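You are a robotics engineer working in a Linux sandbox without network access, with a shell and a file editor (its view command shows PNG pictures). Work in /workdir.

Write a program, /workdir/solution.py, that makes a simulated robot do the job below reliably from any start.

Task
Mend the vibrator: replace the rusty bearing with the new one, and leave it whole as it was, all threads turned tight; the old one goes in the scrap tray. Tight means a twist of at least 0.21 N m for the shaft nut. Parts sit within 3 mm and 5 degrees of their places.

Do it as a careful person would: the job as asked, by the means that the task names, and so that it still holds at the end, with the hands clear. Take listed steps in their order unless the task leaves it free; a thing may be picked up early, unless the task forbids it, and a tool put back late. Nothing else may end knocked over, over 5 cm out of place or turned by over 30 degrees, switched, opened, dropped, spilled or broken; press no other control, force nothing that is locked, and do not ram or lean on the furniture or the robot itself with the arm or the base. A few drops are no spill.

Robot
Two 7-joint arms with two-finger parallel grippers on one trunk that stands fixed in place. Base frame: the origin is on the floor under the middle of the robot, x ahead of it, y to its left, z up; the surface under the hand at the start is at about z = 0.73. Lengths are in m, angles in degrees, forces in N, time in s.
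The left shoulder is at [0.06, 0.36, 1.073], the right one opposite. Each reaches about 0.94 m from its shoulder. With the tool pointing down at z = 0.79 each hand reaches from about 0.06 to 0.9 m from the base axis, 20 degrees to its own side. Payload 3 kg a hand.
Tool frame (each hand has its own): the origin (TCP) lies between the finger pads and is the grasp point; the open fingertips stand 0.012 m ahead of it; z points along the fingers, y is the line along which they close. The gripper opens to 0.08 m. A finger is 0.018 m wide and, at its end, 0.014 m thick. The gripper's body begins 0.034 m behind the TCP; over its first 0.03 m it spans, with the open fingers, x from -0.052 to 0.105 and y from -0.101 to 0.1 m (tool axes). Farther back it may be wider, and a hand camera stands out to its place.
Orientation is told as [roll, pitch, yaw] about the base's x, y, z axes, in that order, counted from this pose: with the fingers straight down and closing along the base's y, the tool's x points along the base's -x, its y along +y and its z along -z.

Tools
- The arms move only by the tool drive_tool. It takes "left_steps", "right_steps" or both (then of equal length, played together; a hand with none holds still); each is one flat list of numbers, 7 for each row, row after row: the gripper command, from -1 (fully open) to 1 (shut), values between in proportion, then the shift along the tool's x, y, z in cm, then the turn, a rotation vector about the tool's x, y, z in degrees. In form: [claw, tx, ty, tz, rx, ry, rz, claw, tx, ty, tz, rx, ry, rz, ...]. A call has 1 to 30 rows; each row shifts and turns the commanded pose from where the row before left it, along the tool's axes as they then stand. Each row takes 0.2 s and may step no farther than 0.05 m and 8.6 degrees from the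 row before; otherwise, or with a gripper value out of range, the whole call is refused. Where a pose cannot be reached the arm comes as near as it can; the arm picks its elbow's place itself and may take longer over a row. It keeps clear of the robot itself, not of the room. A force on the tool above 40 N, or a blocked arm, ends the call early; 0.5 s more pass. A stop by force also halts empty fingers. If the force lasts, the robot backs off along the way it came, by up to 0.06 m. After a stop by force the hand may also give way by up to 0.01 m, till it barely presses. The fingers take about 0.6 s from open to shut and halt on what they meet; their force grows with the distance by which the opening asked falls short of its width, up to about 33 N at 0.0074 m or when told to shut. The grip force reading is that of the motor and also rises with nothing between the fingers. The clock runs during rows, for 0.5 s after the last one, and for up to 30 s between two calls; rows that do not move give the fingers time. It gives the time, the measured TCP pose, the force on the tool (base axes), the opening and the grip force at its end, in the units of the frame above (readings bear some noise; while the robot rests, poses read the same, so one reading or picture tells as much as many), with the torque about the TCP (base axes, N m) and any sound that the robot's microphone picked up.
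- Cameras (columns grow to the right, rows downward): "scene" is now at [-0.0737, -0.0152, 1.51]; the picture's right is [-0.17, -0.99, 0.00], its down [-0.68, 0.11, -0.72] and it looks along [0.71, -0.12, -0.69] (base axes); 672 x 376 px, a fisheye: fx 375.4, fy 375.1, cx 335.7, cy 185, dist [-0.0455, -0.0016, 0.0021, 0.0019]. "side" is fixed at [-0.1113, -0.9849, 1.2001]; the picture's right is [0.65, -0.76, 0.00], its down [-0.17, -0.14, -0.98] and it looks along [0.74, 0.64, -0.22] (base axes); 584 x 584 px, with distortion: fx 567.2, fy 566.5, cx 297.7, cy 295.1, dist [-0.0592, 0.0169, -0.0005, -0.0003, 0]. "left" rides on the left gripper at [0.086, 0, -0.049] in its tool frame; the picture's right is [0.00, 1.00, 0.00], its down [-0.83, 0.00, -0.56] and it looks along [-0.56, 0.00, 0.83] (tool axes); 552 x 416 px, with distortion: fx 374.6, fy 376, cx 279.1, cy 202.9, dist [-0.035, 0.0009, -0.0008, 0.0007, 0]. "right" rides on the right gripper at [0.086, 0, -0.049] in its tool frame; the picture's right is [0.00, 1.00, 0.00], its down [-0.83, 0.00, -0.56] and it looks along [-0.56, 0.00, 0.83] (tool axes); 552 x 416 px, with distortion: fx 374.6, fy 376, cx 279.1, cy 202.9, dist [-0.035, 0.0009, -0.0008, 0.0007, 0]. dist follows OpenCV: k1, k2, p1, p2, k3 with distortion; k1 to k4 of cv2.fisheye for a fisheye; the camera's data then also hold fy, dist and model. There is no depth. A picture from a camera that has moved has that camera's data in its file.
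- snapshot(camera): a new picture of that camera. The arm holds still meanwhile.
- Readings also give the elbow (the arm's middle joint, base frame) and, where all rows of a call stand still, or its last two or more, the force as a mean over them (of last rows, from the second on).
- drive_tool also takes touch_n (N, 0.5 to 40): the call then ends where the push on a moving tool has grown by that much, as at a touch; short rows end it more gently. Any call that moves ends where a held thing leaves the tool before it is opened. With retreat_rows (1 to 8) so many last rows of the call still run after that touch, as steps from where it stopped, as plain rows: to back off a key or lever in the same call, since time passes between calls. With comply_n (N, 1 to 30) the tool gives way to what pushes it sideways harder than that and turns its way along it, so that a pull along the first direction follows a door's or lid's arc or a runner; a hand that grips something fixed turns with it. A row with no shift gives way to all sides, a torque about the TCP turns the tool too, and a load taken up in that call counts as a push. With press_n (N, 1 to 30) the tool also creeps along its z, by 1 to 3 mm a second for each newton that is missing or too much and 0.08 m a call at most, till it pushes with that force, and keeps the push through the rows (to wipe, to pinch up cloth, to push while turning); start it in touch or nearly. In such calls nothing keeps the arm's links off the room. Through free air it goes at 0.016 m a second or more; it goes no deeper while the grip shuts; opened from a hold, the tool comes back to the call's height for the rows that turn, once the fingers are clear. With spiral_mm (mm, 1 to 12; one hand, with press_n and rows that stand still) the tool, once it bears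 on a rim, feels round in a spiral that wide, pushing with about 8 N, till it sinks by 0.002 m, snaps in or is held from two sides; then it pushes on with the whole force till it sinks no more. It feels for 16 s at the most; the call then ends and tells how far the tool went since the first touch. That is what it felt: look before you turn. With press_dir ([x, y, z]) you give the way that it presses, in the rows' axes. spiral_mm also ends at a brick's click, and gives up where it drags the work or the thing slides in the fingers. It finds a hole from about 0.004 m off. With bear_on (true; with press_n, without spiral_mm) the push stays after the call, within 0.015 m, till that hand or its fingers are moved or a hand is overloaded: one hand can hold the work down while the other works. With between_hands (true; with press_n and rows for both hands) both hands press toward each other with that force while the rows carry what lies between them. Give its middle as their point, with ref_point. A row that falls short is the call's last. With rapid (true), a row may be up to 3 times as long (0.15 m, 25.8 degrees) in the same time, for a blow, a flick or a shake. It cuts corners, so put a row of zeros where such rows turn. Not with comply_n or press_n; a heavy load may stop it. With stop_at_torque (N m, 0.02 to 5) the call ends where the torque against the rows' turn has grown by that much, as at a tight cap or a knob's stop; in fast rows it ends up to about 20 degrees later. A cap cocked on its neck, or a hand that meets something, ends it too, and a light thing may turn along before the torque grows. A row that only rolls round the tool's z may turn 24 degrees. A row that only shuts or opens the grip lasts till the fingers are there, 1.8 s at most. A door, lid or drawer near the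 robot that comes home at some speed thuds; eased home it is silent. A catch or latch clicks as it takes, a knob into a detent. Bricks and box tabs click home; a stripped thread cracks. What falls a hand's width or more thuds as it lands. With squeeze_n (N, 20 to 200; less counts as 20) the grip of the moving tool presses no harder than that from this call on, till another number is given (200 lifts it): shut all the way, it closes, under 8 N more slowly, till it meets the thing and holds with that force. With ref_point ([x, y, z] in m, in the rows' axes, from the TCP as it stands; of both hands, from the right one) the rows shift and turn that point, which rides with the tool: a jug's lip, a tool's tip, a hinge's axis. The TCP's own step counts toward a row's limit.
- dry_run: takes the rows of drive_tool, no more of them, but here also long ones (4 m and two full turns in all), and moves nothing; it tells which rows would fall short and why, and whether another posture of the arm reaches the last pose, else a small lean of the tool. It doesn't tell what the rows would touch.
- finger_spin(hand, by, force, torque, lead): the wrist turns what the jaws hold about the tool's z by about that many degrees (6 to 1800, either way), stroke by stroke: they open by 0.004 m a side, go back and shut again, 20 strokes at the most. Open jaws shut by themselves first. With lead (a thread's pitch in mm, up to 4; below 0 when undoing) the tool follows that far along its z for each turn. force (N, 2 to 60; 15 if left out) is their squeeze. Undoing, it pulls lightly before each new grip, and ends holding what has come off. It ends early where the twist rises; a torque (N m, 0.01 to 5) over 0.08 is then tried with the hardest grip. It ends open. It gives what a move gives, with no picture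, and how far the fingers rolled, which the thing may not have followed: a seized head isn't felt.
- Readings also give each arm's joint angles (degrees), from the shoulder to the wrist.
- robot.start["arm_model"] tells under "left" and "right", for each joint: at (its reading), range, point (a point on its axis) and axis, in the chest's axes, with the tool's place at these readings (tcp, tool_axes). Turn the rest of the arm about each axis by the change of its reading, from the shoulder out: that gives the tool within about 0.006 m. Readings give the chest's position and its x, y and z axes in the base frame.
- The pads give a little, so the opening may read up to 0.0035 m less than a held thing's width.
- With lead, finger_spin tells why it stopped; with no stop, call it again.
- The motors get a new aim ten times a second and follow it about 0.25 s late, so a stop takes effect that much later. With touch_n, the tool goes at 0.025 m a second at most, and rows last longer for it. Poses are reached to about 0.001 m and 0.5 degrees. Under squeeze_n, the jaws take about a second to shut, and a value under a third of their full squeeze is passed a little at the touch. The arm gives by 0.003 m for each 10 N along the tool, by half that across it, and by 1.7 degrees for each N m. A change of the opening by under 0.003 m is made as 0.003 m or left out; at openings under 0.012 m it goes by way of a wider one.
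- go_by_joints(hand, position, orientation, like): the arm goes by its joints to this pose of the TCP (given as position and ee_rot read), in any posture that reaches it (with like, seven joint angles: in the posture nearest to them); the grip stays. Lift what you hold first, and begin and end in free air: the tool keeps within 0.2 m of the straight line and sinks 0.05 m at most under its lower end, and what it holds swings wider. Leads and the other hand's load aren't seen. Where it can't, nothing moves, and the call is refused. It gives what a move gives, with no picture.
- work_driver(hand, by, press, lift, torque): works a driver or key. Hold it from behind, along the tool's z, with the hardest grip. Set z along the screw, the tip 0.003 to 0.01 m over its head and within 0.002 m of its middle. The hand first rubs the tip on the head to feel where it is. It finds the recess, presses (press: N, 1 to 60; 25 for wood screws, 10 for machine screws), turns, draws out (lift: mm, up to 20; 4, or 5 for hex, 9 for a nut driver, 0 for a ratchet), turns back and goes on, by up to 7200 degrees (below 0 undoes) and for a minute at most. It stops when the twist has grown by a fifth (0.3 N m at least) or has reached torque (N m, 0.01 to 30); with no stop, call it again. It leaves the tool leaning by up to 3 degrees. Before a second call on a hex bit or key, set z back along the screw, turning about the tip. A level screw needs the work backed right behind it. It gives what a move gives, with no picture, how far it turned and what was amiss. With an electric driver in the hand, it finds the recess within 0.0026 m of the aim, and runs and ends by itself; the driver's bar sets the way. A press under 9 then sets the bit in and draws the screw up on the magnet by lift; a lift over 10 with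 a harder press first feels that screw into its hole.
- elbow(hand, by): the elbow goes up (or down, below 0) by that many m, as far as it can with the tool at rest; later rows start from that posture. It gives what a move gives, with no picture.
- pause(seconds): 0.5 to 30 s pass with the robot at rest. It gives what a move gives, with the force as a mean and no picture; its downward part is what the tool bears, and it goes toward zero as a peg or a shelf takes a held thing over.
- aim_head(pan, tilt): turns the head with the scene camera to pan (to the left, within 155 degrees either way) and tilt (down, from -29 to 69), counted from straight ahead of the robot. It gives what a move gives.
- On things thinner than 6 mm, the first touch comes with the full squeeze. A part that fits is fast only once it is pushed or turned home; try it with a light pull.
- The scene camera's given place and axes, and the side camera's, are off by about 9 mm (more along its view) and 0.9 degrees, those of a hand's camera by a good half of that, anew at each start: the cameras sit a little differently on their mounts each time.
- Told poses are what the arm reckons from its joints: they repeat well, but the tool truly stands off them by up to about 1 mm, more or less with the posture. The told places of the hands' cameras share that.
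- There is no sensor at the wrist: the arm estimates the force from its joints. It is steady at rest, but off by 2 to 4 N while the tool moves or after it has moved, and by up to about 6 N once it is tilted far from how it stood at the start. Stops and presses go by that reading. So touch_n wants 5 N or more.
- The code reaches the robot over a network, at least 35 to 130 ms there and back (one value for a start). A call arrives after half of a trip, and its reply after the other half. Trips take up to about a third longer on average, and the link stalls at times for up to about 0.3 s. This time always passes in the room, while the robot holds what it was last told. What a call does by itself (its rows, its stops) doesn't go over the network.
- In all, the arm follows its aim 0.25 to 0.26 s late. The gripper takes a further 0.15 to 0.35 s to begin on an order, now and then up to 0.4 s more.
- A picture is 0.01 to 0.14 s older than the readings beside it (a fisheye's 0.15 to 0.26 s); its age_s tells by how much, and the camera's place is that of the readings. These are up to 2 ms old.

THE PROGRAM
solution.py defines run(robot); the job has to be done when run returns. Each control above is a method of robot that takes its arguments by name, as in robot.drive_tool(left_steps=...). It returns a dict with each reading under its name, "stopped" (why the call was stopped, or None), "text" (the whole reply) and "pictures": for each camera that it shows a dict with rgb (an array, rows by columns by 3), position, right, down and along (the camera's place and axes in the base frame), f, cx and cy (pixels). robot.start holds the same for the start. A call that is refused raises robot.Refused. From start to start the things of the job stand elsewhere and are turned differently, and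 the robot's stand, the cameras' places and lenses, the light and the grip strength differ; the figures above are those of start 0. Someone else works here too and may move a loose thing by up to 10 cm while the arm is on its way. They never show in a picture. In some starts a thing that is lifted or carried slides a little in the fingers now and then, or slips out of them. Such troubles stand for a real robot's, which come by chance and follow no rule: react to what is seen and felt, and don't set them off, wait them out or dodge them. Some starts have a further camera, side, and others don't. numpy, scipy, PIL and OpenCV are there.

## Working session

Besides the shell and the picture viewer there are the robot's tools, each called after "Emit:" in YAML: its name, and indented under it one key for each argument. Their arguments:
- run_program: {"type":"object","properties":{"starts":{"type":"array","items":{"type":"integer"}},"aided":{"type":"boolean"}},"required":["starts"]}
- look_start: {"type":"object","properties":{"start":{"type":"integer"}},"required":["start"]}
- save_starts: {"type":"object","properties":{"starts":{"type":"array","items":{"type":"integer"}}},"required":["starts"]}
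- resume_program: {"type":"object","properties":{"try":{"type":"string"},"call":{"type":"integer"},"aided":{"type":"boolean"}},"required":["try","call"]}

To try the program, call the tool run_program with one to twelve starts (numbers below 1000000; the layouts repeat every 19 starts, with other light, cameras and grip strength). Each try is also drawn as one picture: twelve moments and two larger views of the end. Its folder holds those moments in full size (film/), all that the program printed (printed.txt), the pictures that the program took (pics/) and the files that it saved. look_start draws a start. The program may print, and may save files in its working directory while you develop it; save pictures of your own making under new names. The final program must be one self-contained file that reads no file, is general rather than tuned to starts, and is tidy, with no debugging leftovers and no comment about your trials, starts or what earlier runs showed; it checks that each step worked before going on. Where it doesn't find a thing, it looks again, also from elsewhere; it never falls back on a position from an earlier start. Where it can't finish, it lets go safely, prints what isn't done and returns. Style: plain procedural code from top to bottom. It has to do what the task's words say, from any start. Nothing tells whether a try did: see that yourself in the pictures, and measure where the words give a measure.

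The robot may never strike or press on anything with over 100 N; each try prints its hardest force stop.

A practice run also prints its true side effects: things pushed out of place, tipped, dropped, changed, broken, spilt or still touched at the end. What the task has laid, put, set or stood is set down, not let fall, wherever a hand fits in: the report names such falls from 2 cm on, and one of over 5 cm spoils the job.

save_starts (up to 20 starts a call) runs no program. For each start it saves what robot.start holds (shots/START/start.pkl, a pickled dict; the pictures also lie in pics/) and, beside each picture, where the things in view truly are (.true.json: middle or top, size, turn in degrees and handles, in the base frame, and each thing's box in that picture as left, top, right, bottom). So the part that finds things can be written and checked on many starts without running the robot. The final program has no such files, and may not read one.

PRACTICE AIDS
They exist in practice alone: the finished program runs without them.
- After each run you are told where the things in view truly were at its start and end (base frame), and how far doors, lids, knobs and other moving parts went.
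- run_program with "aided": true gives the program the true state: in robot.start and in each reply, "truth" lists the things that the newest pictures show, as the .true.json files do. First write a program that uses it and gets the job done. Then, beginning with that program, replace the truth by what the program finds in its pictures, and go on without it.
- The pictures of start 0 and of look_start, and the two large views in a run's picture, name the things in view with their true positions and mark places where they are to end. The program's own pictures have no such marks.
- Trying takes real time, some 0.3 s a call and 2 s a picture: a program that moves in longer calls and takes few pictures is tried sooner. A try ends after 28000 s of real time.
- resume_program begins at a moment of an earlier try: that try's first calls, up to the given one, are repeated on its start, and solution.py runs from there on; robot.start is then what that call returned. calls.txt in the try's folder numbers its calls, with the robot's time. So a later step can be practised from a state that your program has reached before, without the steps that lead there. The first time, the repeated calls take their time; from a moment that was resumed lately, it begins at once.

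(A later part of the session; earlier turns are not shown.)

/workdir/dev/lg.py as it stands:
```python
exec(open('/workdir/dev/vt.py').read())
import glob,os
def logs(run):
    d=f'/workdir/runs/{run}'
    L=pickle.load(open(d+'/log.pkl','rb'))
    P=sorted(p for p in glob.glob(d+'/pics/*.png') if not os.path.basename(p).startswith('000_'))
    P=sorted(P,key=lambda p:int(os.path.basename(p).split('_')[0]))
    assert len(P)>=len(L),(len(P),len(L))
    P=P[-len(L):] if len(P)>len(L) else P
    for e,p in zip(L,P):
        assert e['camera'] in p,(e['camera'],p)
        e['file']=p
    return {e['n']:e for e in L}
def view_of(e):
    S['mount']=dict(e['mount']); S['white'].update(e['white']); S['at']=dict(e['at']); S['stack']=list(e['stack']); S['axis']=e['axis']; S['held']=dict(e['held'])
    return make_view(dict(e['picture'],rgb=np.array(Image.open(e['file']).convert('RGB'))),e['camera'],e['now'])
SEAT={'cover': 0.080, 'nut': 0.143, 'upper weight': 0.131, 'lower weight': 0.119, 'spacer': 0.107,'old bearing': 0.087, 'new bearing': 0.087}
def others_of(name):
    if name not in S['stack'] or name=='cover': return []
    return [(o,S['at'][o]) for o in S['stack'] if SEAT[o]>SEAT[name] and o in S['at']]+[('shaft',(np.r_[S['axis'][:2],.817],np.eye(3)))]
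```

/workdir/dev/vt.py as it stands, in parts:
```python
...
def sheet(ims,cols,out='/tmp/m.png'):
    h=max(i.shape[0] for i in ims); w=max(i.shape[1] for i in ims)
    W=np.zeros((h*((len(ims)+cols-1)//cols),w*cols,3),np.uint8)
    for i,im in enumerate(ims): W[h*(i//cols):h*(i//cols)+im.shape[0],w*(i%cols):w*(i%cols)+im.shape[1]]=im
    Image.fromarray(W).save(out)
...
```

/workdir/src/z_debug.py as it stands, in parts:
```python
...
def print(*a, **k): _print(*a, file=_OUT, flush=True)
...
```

```bash
cd /workdir; grep -n "^== scrap" runs/021_start10/trace.txt; awk '/^== scrap/{f=1} f' runs/021_start10/trace.txt | grep -v "^#.*drive\|TW" | cut -c1-230 | sed -n 1,90p
```

```text
211:== scrap ['old bearing']
276:== scrap ['old bearing']
== scrap ['old bearing']
== take_off ['old bearing']
#161 [315] follow<travel<park<use r n=29  p [0.4189, -0.5609, 1.112] e [0.2, -0.1, -29.2] F [0.3, 0.0, -0.7] Mz 0.22 o 0.0644 g 0.0 
#162 [318] follow<travel<use<watch_tray l n=15  p [0.4034, 0.2281, 0.93] e [-0.1, -0.2, -21.0] F [-0.4, -0.1, -1.0] Mz 0.07 o 0.08 g 0.1 
#163 [318] look<use<watch_tray<scrap PIC left
#164 [320] follow<move<use<watch_tray l n=5  p [0.4705, 0.1999, 0.8221] e [-0.1, 0.0, -0.9] F [-0.3, 1.1, -1.0] Mz 0.05 o 0.08 g 0.0 
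#165 [320] look<use<watch_tray<scrap PIC left
#166 [323] follow<move<use<watch_tray l n=14  p [0.4813, 0.2091, 0.8221] e [-0.1, -0.1, -101.0] F [0.5, 0.5, -1.0] Mz 0.04 o 0.08 g 0.0 
#167 [323] look<use<watch_tray<scrap PIC left
#168 [326] follow<move<use<watch_tray l n=13  p [0.4942, 0.1965, 0.8308] e [0.1, 0.1, 169.0] F [0.3, 0.0, -1.5] Mz 0.0 o 0.08 g 0.0 
#169 [326] look<use<watch_tray<scrap PIC left
#170 [330] follow<move<use<watch_tray l n=13  p [0.4363, 0.1637, 0.8147] e [0.0, 42.2, -140.8] F [-1.3, -0.4, -1.2] Mz 0.0 o 0.08 g 0.0 
#171 [330] look<use<watch_tray<scrap PIC left
#172 [331] follow<move<use<watch_tray l n=5  p [0.4224, 0.1533, 0.9335] e [0.0, 42.1, -140.9] F [0.7, -1.1, -0.1] Mz -0.04 o 0.08 g 0.1 
#173 [331] look<use<watch_tray<scrap PIC left
      mount left 0.14 [ 0.7 -5.4  3.2] [0.27 0.08 0.42]
#174 [337] follow<travel<spot_part<watch_tray l n=25  p [0.7262, 0.2071, 1.0091] e [0.0, -0.1, -12.8] F [0.3, 0.5, -0.3] Mz -0.07 o 0.08 g 0.1 
#175 [337] look<spot_part<watch_tray<scrap PIC left
      find tray  [835.9, 179.7, 730.0] yaw 106.8 tilt 0.0 q 0.79 [0.46, 0.44, 0.4]
== pick_up ['old bearing', 'left', np.float64(145.48159744183022), 20]
#176 [345] follow<travel<pick_up<scrap l n=30  p [0.3204, 0.0191, 0.8417] e [-0.1, 20.3, 145.4] F [0.2, -1.1, 0.6] Mz 0.03 o 0.064 g 0.0 
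#177 [346] follow<travel<pick_up<scrap l n=2  p [0.3204, 0.0184, 0.8129] e [-0.1, 20.3, 145.5] F [-0.8, 0.5, 0.2] Mz 0.09 o 0.064 g 0.0 
#178 [346] look<pick_up<scrap<persist PIC left
      find old bearing  [321.3, 20.4, 730.0] yaw 90.1 tilt 0.0 q 0.81 [0.2, 0.18, 0.17]
#179 [347] follow<move<settle<pick_up l n=2  p [0.3211, 0.0187, 0.7832] e [0.0, 20.3, 145.0] F [0.9, 0.5, -1.0] Mz 0.03 o 0.064 g 0.1 
#180 [348] follow<move<settle<pick_up l n=2  p [0.3219, 0.0202, 0.7822] e [0.0, 20.3, 145.0] F [1.5, 0.4, 0.1] Mz 0.02 o 0.064 g 0.1 
#181 [349] follow<move<settle<pick_up l n=2  p [0.3207, 0.0202, 0.7822] e [-0.1, 20.3, 145.0] F [1.4, 0.4, -0.1] Mz 0.05 o 0.064 g 0.0 
#182 [351] follow<move<feel<<genexpr> l n=9 {'touch_n': 8} p [0.321, 0.0209, 0.7529] e [-0.1, 20.3, 145.0] F [0.9, 0.8, 0.5] Mz 0.07 o 0.064 g 0.0 
#183 [353] jaws<close_on<pick_up<scrap l n=2  p [0.321, 0.0209, 0.7528] e [0.0, 20.3, 145.0] F [0.9, 1.2, 0.5] Mz 0.07 o 0.0395 g 40.9 
#184 [359] follow<travel<scrap<persist l n=29  p [0.8316, 0.1733, 0.7918] e [0.1, 20.2, 175.2] F [0.0, -1.1, -2.9] Mz -0.02 o 0.0395 g 41.0 
#185 [363] follow<move<feel<lower_onto l n=17 {'touch_n': 7} p [0.8324, 0.1726, 0.7569] e [0.1, 20.3, 175.1] F [0.3, -0.4, 0.8] Mz 0.09 o 0.0395 g 40.8 TOUCH row 15
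#186 [364] jaws<let_go<lower_onto<scrap l n=2  p [0.8318, 0.1732, 0.7569] e [0.1, 20.3, 175.2] F [0.7, 0.8, 0.1] Mz 0.12 o 0.0646 g 0.0 
#187 [365] follow<move<lower_onto<scrap l n=3  p [0.8316, 0.1738, 0.817] e [0.1, 20.3, 175.1] F [0.2, -0.8, 0.2] Mz -0.09 o 0.0646 g 0.2 
#188 [365] look<scrap<persist<run PIC left
        T rusty bearing [0.832, 0.173, 0.744] -60.0 0
      find old bearing  [831.6, 172.4, 734.0] yaw 120.3 tilt 0.0 q 0.61 [0.17, 0.15, 0.13]
#189 [372] follow<travel<spot_part<watch_tray l n=29  p [0.7226, 0.2072, 1.0082] e [-0.2, -0.1, -13.0] F [0.2, 0.5, 0.6] Mz -0.11 o 0.0646 g 0.2 
#190 [372] look<spot_part<watch_tray<scrap PIC left
      find tray  [836.0, 179.5, 730.0] yaw 106.8 tilt 0.0 q 0.80 [0.46, 0.43, 0.41]
Trouble with the old bearing: the old bearing is not to be seen in the tray.
== make_safe []
== locate ['old bearing']
#191 [377] follow<travel<park<use l n=19  p [0.418, 0.5619, 1.1108] e [-0.4, 0.1, 28.9] F [-0.1, 0.2, -1.7] Mz -0.01 o 0.0646 g 0.0 
#192 [377] look<head_view<locate<persist PIC scene
#193 [381] follow<travel<spot_part<locate r n=18  p [0.3397, -0.1247, 0.9996] e [-0.2, -0.4, 39.8] F [-1.4, -0.6, 1.5] Mz 0.08 o 0.0644 g 0.1 
#194 [381] look<spot_part<locate<persist PIC right
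      find old bearing FALLEN  []
#195 [384] follow<travel<spot_part<locate r n=10  p [0.4282, -0.1665, 0.9998] e [-0.2, 0.0, 90.1] F [-0.1, 0.2, 0.3] Mz 0.07 o 0.0644 g 0.2 
#196 [384] look<spot_part<locate<persist PIC right
      find old bearing FALLEN  []
#197 [389] follow<travel<spot_part<locate r n=16  p [0.314, -0.0306, 0.9996] e [-0.1, 0.0, -9.8] F [0.4, 0.8, -1.3] Mz -0.05 o 0.0644 g 0.0 
#198 [389] look<spot_part<locate<persist PIC right
      find old bearing FALLEN  []
#199 [393] follow<travel<spot_part<locate r n=16  p [0.5624, -0.312, 1.0] e [0.1, -0.3, 5.5] F [-0.9, 1.7, -0.1] Mz -0.01 o 0.0644 g 0.1 
#200 [393] look<spot_part<locate<persist PIC right
      find old bearing FALLEN  []
#201 [396] follow<travel<spot_part<locate r n=10  p [0.6125, -0.3957, 0.9999] e [0.1, -0.1, 55.6] F [1.1, 0.0, -0.6] Mz -0.05 o 0.0644 g 0.1 
#202 [396] look<spot_part<locate<persist PIC right
      find old bearing FALLEN  []
#203 [401] follow<travel<spot_part<locate r n=16  p [0.5954, -0.2193, 0.9999] e [0.1, -0.3, -44.3] F [0.0, -0.8, -0.8] Mz -0.03 o 0.0644 g 0.1 
#204 [401] look<spot_part<locate<persist PIC right
      find old bearing FALLEN  []
#205 [405] follow<travel<spot_part<locate r n=12  p [0.7209, -0.0939, 1.0003] e [0.0, 0.0, 21.8] F [-0.5, -0.8, 0.3] Mz 0.06 o 0.0644 g 0.1 
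#206 [405] look<spot_part<locate<persist PIC right
      find old bearing FALLEN [832.3, 175.8, 730.0] yaw 120.6 tilt 0.0 q 0.75 [0.75, 0.71, 0.7, 0.69, 0.58]
== scrap ['old bearing']
== take_off ['old bearing']
#207 [412] follow<travel<park<use r n=22  p [0.4191, -0.5609, 1.1118] e [0.3, 0.0, -29.1] F [1.1, -0.7, -0.6] Mz -0.04 o 0.0644 g 0.1 
#208 [416] follow<travel<spot_part<watch_tray l n=19  p [0.7341, 0.2281, 1.0083] e [0.0, -0.2, -11.2] F [0.5, 0.1, -1.0] Mz -0.01 o 0.0646 g 0.1 
#209 [416] look<spot_part<watch_tray<scrap PIC left
      find tray  [835.4, 179.8, 730.0] yaw 106.8 tilt 0.0 q 0.80 [0.46, 0.4, 0.34]
== restage ['old bearing']
Giving up: no hand can get at the old bearing. Not done: scrap the old bearing, put on the new bearing, put on the spacer, put on the lower weight, put on the upper weight, put on the nut, put on the cover
== make_safe []
#210 [421] follow<travel<park<run l n=19  p [0.4179, 0.5616, 1.111] e [-0.4, 0.1, 28.8] F [-0.6, 0.6, -1.2] Mz 0.01 o 0.0646 g 0.0 
END 421.0 calls 210 pics 40 cpu 15
```

```bash
cd /workdir; awk '/^#24[0-9] /{f=1} f' runs/021_start5/trace.txt | cut -c1-250 | sed -n 1,60p; ls runs/021_start5 runs/021_start5/film
```

```text
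#240 [472] jaws<let_go<put_on<persist r n=2  p [0.68, -0.1986, 0.8531] e [-1.2, 42.5, 124.5] F [-0.2, -0.5, 0.3] Mz 0.18 o 0.0515 g 0.1 
#241 [473] follow<move<put_on<persist r n=3  p [0.6787, -0.1989, 0.9212] e [-1.2, 42.5, 124.5] F [-0.2, 1.4, -1.1] Mz -0.05 o 0.0515 g 0.1 
#242 [473] look<put_on<persist<run PIC right
        T spacer collar [0.68, -0.199, 0.843] -88.0 0
      find spacer  [680.1, -199.3, 837.0] yaw 0.0 tilt 0.0 q 0.88 [0.4, 0.38, 0.33]
== put_on ['lower weight']
== take_off ['lower weight']
== pick_up ['lower weight', 'right', np.float64(89.86739115951384), 0]
#243 [477] follow<travel<pick_up<put_on r n=16  p [0.3689, -0.1206, 0.8018] e [-0.3, -0.2, 90.0] F [-0.2, -1.3, 0.1] Mz 0.06 o 0.0764 g 0.0 
#244 [477] look<pick_up<put_on<persist PIC right
      find lower weight  [381.3, -120.2, 730.0] yaw 179.8 tilt 0.0 q 0.68 [0.22, 0.16, 0.15]
#245 [478] follow<move<settle<pick_up r n=2  p [0.3698, -0.1206, 0.7718] e [-0.3, -0.2, 90.0] F [-0.7, -0.7, 0.4] Mz -0.07 o 0.0764 g 0.0 
#246 [480] follow<move<settle<pick_up r n=2  p [0.3698, -0.1205, 0.7727] e [-0.3, -0.2, 90.0] F [-0.3, 0.2, 0.6] Mz -0.13 o 0.0764 g 0.0 
#247 [482] follow<move<feel<<genexpr> r n=9 {'touch_n': 8} p [0.3701, -0.1203, 0.7427] e [-0.2, -0.2, 90.0] F [-0.1, -0.3, 2.0] Mz 0.1 o 0.0764 g 0.4 
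#248 [483] jaws<close_on<pick_up<put_on r n=2  p [0.3685, -0.1206, 0.7423] e [0.0, -0.2, 89.9] F [0.1, -0.1, 1.3] Mz -0.05 o 0.072 g 0.0 stopped in row 1 (right hand): the force on the tool passed its limit at 40 N (the readings are from after the st
Trouble with the lower weight: stopped in row 1 (right hand): the force on the tool passed its limit at 40 N (the readings are from after the stop).
== make_safe []
#249 [484] jaws<make_safe<persist<run r n=2  p [0.3685, -0.1206, 0.7422] e [0.0, -0.2, 90.4] F [0.2, 0.4, 0.9] Mz -0.04 o 0.0801 g 0.1 
#250 [488] follow<move<feel<make_safe r n=13 {'touch_n': 20} p [0.3676, -0.1208, 0.8024] e [0.1, -0.2, 90.4] F [-0.7, 0.6, -1.3] Mz -0.17 o 0.0801 g 0.1 
== locate ['lower weight']
#251 [492] follow<travel<park<head_view r n=19  p [0.4216, -0.5591, 1.1141] e [0.1, -0.2, -28.7] F [-0.9, 0.6, 0.1] Mz -0.29 o 0.0801 g 0.0 
#252 [492] look<head_view<locate<persist PIC scene
#253 [495] follow<travel<spot_part<locate r n=10  p [0.5668, -0.4319, 0.9922] e [-0.3, 0.1, -8.0] F [0.0, 0.5, -0.6] Mz -0.09 o 0.0801 g 0.0 
#254 [495] look<spot_part<locate<persist PIC right
      find lower weight FALLEN  []
#255 [498] follow<travel<spot_part<locate r n=10  p [0.5951, -0.5254, 0.9925] e [0.1, 0.0, 42.1] F [-1.0, 0.1, -1.0] Mz -0.14 o 0.0801 g 0.1 
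#256 [498] look<spot_part<locate<persist PIC right
      find lower weight FALLEN  []
#257 [503] follow<travel<spot_part<locate r n=16  p [0.6196, -0.35, 0.9923] e [0.0, -0.1, -58.1] F [-0.1, 1.0, -0.6] Mz -0.14 o 0.0801 g 0.0 
#258 [503] look<spot_part<locate<persist PIC right
      find lower weight FALLEN  []
#259 [506] follow<travel<spot_part<locate r n=12  p [0.717, -0.2215, 0.9919] e [-0.1, 0.1, 12.0] F [-0.4, 0.0, 0.7] Mz -0.29 o 0.0801 g 0.2 
#260 [506] look<spot_part<locate<persist PIC right
      find lower weight FALLEN [812.8, 48.9, 730.0] yaw 167.7 tilt 0.0 q 0.29 [0.26, 0.25, 0.23, 0.22, 0.21]
#261 [510] follow<travel<spot_part<locate r n=10  p [0.7756, -0.2995, 0.9921] e [-0.1, 0.0, 62.2] F [-2.2, 1.6, 0.1] Mz -0.05 o 0.0801 g 0.1 
#262 [510] look<spot_part<locate<persist PIC right
      find lower weight FALLEN [826.7, 52.2, 768.4] yaw 161.2 tilt 86.6 q 0.48 [0.46, 0.45, 0.4, 0.38, 0.32]
== put_on ['lower weight']
== take_off ['lower weight']
== restage ['lower weight']
Giving up: no hand can get at the lower weight. Not done: put on the lower weight, put on the upper weight, put on the nut, put on the cover
== make_safe []
#263 [516] follow<travel<park<run r n=18  p [0.4216, -0.5586, 1.1137] e [-0.2, -0.2, -28.7] F [-1.0, 0.7, -0.2] Mz -0.19 o 0.0801 g 0.1 
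END 516.4 calls 263 pics 57 cpu 19
runs/021_start5:
calls.txt
film
film.png
log.pkl
pics
printed.txt
solution.py
state.pkl
trace.txt

runs/021_start5/film:
00_0s.png
01_22s.png
02_46s.png
03_81s.png
04_104s.png
05_132s.png
06_168s.png
07_210s.png
08_262s.png
09_351s.png
10_424s.png
11_516s.png
```

```bash
cd /workdir; awk '/^#21[0-9] /{f=1} f' runs/021_start6/trace.txt | cut -c1-250 | sed -n 1,60p; echo; sed -n '/^#19 /,/^#32 /p' runs/021_start17/trace.txt | cut -c1-250
```

```text
#210 [431] follow<move<settle<pick_up r n=2  p [0.3204, -0.1592, 0.7766] e [-0.2, 42.2, 125.0] F [1.7, -0.6, 0.8] Mz -0.31 o 0.0514 g 0.0 
#211 [433] follow<move<feel<<genexpr> r n=9 {'touch_n': 8} p [0.3203, -0.1591, 0.7462] e [-0.2, 42.2, 125.0] F [0.2, -0.9, -0.7] Mz -0.15 o 0.0514 g 0.1 
#212 [435] jaws<close_on<pick_up<put_on r n=2  p [0.3203, -0.1592, 0.7462] e [-0.2, 42.2, 125.0] F [0.1, -0.9, -0.6] Mz -0.13 o 0.0264 g 43.0 
#213 [438] follow<travel<thread_on<put_on r n=24  p [0.4872, -0.0619, 0.7678] e [0.0, 42.2, 125.1] F [2.3, -0.7, -0.6] Mz -0.37 o 0.0 g 32.9 stopped in row 12 (right hand): the held thing left the tool;  is now the measured one
Trouble with the spacer: stopped in row 12 (right hand): the held thing left the tool.
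== make_safe []
#214 [439] jaws<let_go<make_safe<persist r n=2  p [0.4873, -0.0619, 0.7679] e [0.0, 42.2, 125.1] F [1.4, -0.7, -0.3] Mz -0.33 o 0.0514 g 0.0 
#215 [443] follow<move<feel<make_safe r n=14 {'touch_n': 20} p [0.4869, -0.0621, 0.8279] e [0.0, 42.2, 125.1] F [2.1, -1.0, -0.4] Mz -0.4 o 0.0514 g 0.1 
== locate ['spacer']
#216 [448] follow<travel<spot_part<locate r n=21  p [0.3926, -0.1282, 0.9915] e [0.0, -0.1, 35.1] F [-0.7, 1.1, 0.1] Mz -0.18 o 0.0514 g 0.1 
#217 [448] look<spot_part<locate<persist PIC right
        T spacer collar [0.476, -0.064, 0.742] -67.0 27
      find spacer FALLEN [418.4, -219.7, 742.3] yaw -0.3 tilt 2.8 q 0.51 [0.51, 0.5, 0.48, 0.46, 0.43]
== put_on ['spacer']
== take_off ['spacer']
== restage ['spacer']
== pick_up ['spacer', 'right', np.float64(64.70096066037354), 0]
#218 [459] follow<travel<pick_up<restage r n=8  p [0.4182, -0.219, 0.8161] e [0.0, 0.0, 64.7] F [0.4, -0.3, 0.0] Mz -0.05 o 0.0514 g 0.0 
#219 [459] look<pick_up<restage<put_on PIC right
      find spacer FALLEN [467.0, -150.4, 753.9] yaw 155.0 tilt 94.4 q 0.51 [0.46, 0.46, 0.45, 0.43, 0.34]
== restage ['spacer']
== pick_up ['spacer', 'right', np.float64(156.39645972554152), 47]
#220 [468] follow<travel<pick_up<restage r n=23  p [0.4616, -0.1478, 0.8246] e [0.1, 46.8, 156.6] F [1.3, -0.7, 1.6] Mz -0.22 o 0.0514 g 0.1 
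#221 [468] look<pick_up<restage<put_on PIC right
      find spacer FALLEN [531.4, -235.9, 748.8] yaw 22.4 tilt 82.9 q 0.47 [0.35, 0.18, 0.17, 0.16, 0.14]
== restage ['spacer']
== pick_up ['spacer', 'left', np.float64(23.450385791913067), 20]
#222 [478] follow<travel<park<use r n=30  p [0.4234, -0.5334, 1.081] e [0.0, 3.2, -17.0] F [0.6, 0.3, 0.8] Mz -0.01 o 0.0514 g 0.1 
#223 [479] follow<travel<park<use r n=4  p [0.4203, -0.5604, 1.1124] e [-0.1, 0.1, -28.9] F [0.4, -0.1, -0.8] Mz -0.21 o 0.0514 g 0.1 
#224 [486] follow<travel<pick_up<restage l n=30  p [0.5358, -0.2331, 0.8205] e [0.0, 19.8, 23.4] F [0.1, -0.2, -0.4] Mz -0.01 o 0.0514 g 0.1 
#225 [487] follow<travel<pick_up<restage l n=1  p [0.5357, -0.2319, 0.8195] e [0.0, 19.8, 23.4] F [0.4, -0.1, -0.1] Mz -0.05 o 0.0514 g 0.0 
#226 [487] look<pick_up<restage<put_on PIC left
      find spacer FALLEN [527.2, -238.4, 750.0] yaw 124.6 tilt 89.5 q 0.34 [0.34, 0.29, 0.16, 0.16, 0.15]
Trouble with the spacer: the spacer is no longer where it was.
== make_safe []
#227 [494] follow<move<feel<make_safe l n=14 {'touch_n': 20} p [0.5359, -0.2318, 0.8803] e [0.0, 19.8, 23.4] F [-0.8, 0.0, -0.9] Mz -0.13 o 0.0514 g 0.0 
== locate ['spacer']
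#228 [501] follow<travel<park<use l n=30  p [0.4204, 0.5615, 1.114] e [0.0, 0.0, 28.7] F [0.6, -1.4, 0.4] Mz -0.25 o 0.0514 g 0.1 
#229 [504] follow<travel<spot_part<locate r n=13  p [0.4198, -0.2661, 0.9918] e [0.0, 0.1, 14.5] F [0.4, 0.3, 0.9] Mz -0.09 o 0.0514 g 0.1 
#230 [504] look<spot_part<locate<persist PIC right
      find spacer FALLEN [685.4, -145.2, 740.9] yaw 113.2 tilt 90.3 q 0.82 [0.61, 0.6, 0.59, 0.56, 0.55]
== put_on ['spacer']
== take_off ['spacer']
== restage ['spacer']
Giving up: no hand can get at the spacer. Not done: put on the spacer, put on the lower weight, put on the upper weight, put on the nut, put on the cover
== make_safe []
#231 [516] follow<travel<park<run r n=13  p [0.4201, -0.5613, 1.1131] e [0.0, 0.1, -29.0] F [-0.2, -0.3, -0.1] Mz -0.12 o 0.0514 g 0.1 
END 516.4 calls 231 pics 46 cpu 44

#19 [33] look<spot_part<survey<run PIC left
      find cover  [679.2, 100.5, 810.0] yaw 0.0 tilt 0.0 q 0.79 [0.3, 0.16, 0.16]
== take_off ['cover']
#20 [36] follow<travel<lift_off<take_off l n=7  p [0.6794, 0.1004, 0.9417] e [-0.2, 0.2, 0.0] F [-2.1, -0.8, -0.1] Mz 0.05 o 0.0499 g 0.2 
#21 [38] follow<move<feel<<genexpr> l n=8 {'touch_n': 8} p [0.6795, 0.1006, 0.9165] e [-0.2, 0.2, 0.0] F [-1.2, -0.5, 0.3] Mz 0.09 o 0.0499 g 0.1 
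#22 [38] look<lift_off<take_off<persist PIC left
        T scrap tray [0.94, 0.226, 0.745] -87.0 0
      find cover  [679.8, 100.7, 810.0] yaw 0.0 tilt 0.0 q 0.65 []
HOME cover 0.0 [679.8177 100.7033]
#23 [39] jaws<close_on<lift_off<take_off l n=2  p [0.6796, 0.1007, 0.9167] e [-0.2, 0.2, 0.0] F [-0.9, -0.5, 0.4] Mz 0.05 o 0.0252 g 34.1 
#24 [42] follow<move<lift_off<take_off l n=10 {'touch_n': 40} p [0.6797, 0.1006, 0.9326] e [-0.2, 0.2, 0.0] F [-0.5, -1.0, -2.7] Mz 0.05 o 0.0252 g 33.9  heard: pop
#25 [46] follow<move<feel<<genexpr> l n=16 {'touch_n': 12} p [0.6798, 0.1006, 1.005] e [-0.2, 0.1, 0.0] F [-1.0, -1.3, -2.7] Mz 0.03 o 0.0252 g 34.5 
== set_down ['cover']
#26 [51] follow<travel<set_down<take_off l n=23  p [0.5003, 0.4595, 0.8529] e [-0.2, 0.2, 0.0] F [0.0, -1.5, 1.6] Mz -0.04 o 0.0242 g 34.4 
#27 [52] follow<move<feel<lower_onto l n=12 {'touch_n': 7} p [0.5019, 0.4589, 0.8514] e [-0.1, 0.2, 0.0] F [0.2, 0.8, -1.0] Mz -0.04 o 0.0242 g 33.8 TOUCH row 4 
#28 [54] follow<move<feel<lower_onto l n=10 {'touch_n': 11} p [0.5011, 0.459, 0.8505] e [0.0, -0.1, -0.1] F [-1.2, -3.4, 0.4] Mz -0.03 o 0.0242 g 34.5 TOUCH row 3 
Trouble with the cover: something lies under the cover.
== make_safe []
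== set_down ['cover']
#29 [60] follow<travel<set_down<make_safe l n=23  p [0.4188, 0.0608, 0.8558] e [-0.4, 0.2, -0.1] F [-2.0, 0.1, -0.6] Mz 0.12 o 0.0242 g 33.2 
#30 [61] follow<move<feel<lower_onto l n=11 {'touch_n': 7} p [0.4188, 0.0597, 0.8494] e [-0.3, 0.1, -0.1] F [-2.6, -0.5, 0.4] Mz 0.06 o 0.0242 g 34.0 TOUCH row 4 
#31 [62] follow<move<feel<lower_onto l n=10 {'touch_n': 11} p [0.4185, 0.0598, 0.8494] e [-0.3, 0.2, -0.1] F [-2.8, -0.9, 0.8] Mz -0.06 o 0.0242 g 34.5 TOUCH row 3 
Trouble with the cover: something lies under the cover.
== make_safe []
== set_down ['cover']
#32 [64] follow<travel<set_down<make_safe l n=3  p [0.4199, 0.0609, 0.8537] e [-0.3, 0.2, -0.1] F [-0.2, -1.9, -1.9] Mz 0.0 o 0.0242 g 34.2 
```

```bash
cd /workdir; cat > /tmp/a.py <<'E'
exec(open('/workdir/dev/lg.py').read())
L=logs('021_start5'); L6=logs('021_start6'); L11=logs('021_start11')
print(list(L11))
ims=[np.array(Image.open(e['file']).convert('RGB')) for e in (L[244],L[252],L6[217],L6[230],L11[224])]
ims.append(np.array(Image.open('/workdir/runs/021_start5/film/11_516s.png').convert('RGB'))[:416,:672])
sheet(ims,3)
E
python /tmp/a.py; grep -v "^#" runs/021_start5/printed.txt | tail -20; grep "T " runs/021_start5/trace.txt | tail -8;  sed -n '/^#101 /,/^#112 /p' runs/021_start11/trace.txt | cut -c1-250
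```

```text
[5, 7, 9, 11, 13, 15, 17, 19, 22, 30, 32, 36, 80, 83, 91, 97, 106, 112, 120, 126, 136, 139, 141, 143, 145, 147, 149, 151, 154, 163, 165, 167, 169, 171, 173, 175, 177, 179, 183, 185, 187, 189, 191, 193, 195, 197, 204, 209, 211, 217, 224]
        T spacer collar [0.441, -0.019, 0.736] -89.0 0
        T rusty bearing [0.32, -0.019, 0.74] -90.0 0
        T rusty bearing [0.761, 0.108, 0.744] 35.0 0
        T new bearing [0.319, -0.02, 0.74] 90.0 0
        T new bearing [0.68, -0.199, 0.912] 90.0 1
        T new bearing [0.68, -0.2, 0.827] 90.0 0
        T spacer collar [0.68, -0.199, 0.908] -89.0 1
        T spacer collar [0.68, -0.199, 0.843] -88.0 0
#101 [204] follow<move<feel<<genexpr> r n=12 {'touch_n': 12} p [0.6686, -0.1501, 0.9131] e [-0.1, 0.1, 94.9] F [-1.4, 0.0, -4.1] Mz -0.24 o 0.0524 g 38.0 
== set_down ['lower weight']
#102 [207] follow<travel<set_down<take_off r n=21  p [0.5618, -0.0473, 0.779] e [-0.2, 0.2, 94.9] F [0.8, 1.5, 1.3] Mz -0.09 o 0.0 g 11.2 stopped in row 10 (right hand): the held thing left the tool;  is now the measured one
Trouble with the lower weight: stopped in row 10 (right hand): the held thing left the tool.
== make_safe []
#103 [208] jaws<let_go<make_safe<persist r n=2  p [0.5617, -0.0473, 0.7789] e [-0.2, 0.2, 94.8] F [1.1, 1.5, 1.1] Mz -0.15 o 0.076 g 0.0 
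#104 [212] follow<move<feel<make_safe r n=13 {'touch_n': 20} p [0.5615, -0.0469, 0.8386] e [-0.2, 0.2, 94.8] F [0.3, 1.2, -0.3] Mz -0.08 o 0.076 g 0.0 
== locate ['lower weight']
#105 [214] follow<travel<spot_part<locate r n=11  p [0.4732, -0.1063, 0.9923] e [-0.2, 0.0, 31.3] F [1.3, 0.0, 1.5] Mz -0.23 o 0.076 g 0.0 
#106 [214] look<spot_part<locate<persist PIC right
        T half-moon weight [0.578, -0.049, 0.736] -106.0 0
      find lower weight FALLEN [588.9, -52.2, 730.0] yaw 164.0 tilt 0.0 q 0.82 [0.79, 0.42, 0.38, 0.37, 0.35]
== take_off ['lower weight']
== take_off ['spacer']
#107 [221] follow<travel<lift_off<take_off r n=20  p [0.6785, -0.1493, 0.9161] e [-0.1, 42.1, 125.3] F [0.6, 2.2, 1.0] Mz -0.18 o 0.051 g 0.0 
#108 [222] follow<move<settle<lift_off r n=2  p [0.6784, -0.1494, 0.916] e [-0.1, 42.0, 125.2] F [0.5, 2.3, 1.2] Mz -0.17 o 0.051 g 0.0 
#109 [223] follow<move<settle<lift_off r n=2  p [0.6784, -0.1494, 0.916] e [-0.1, 42.0, 125.2] F [0.4, 2.2, 0.9] Mz -0.16 o 0.051 g 0.0 
#110 [224] follow<move<settle<lift_off r n=2  p [0.6784, -0.1494, 0.916] e [-0.1, 42.0, 125.2] F [0.3, 2.2, 1.0] Mz -0.16 o 0.051 g 0.0 
#111 [228] follow<move<feel<<genexpr> r n=17 {'touch_n': 8} p [0.679, -0.15, 0.8536] e [-0.1, 42.0, 125.2] F [1.7, 3.5, 1.5] Mz -0.3 o 0.051 g 0.1 
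#112 [228] look<lift_off<take_off<persist PIC right
```

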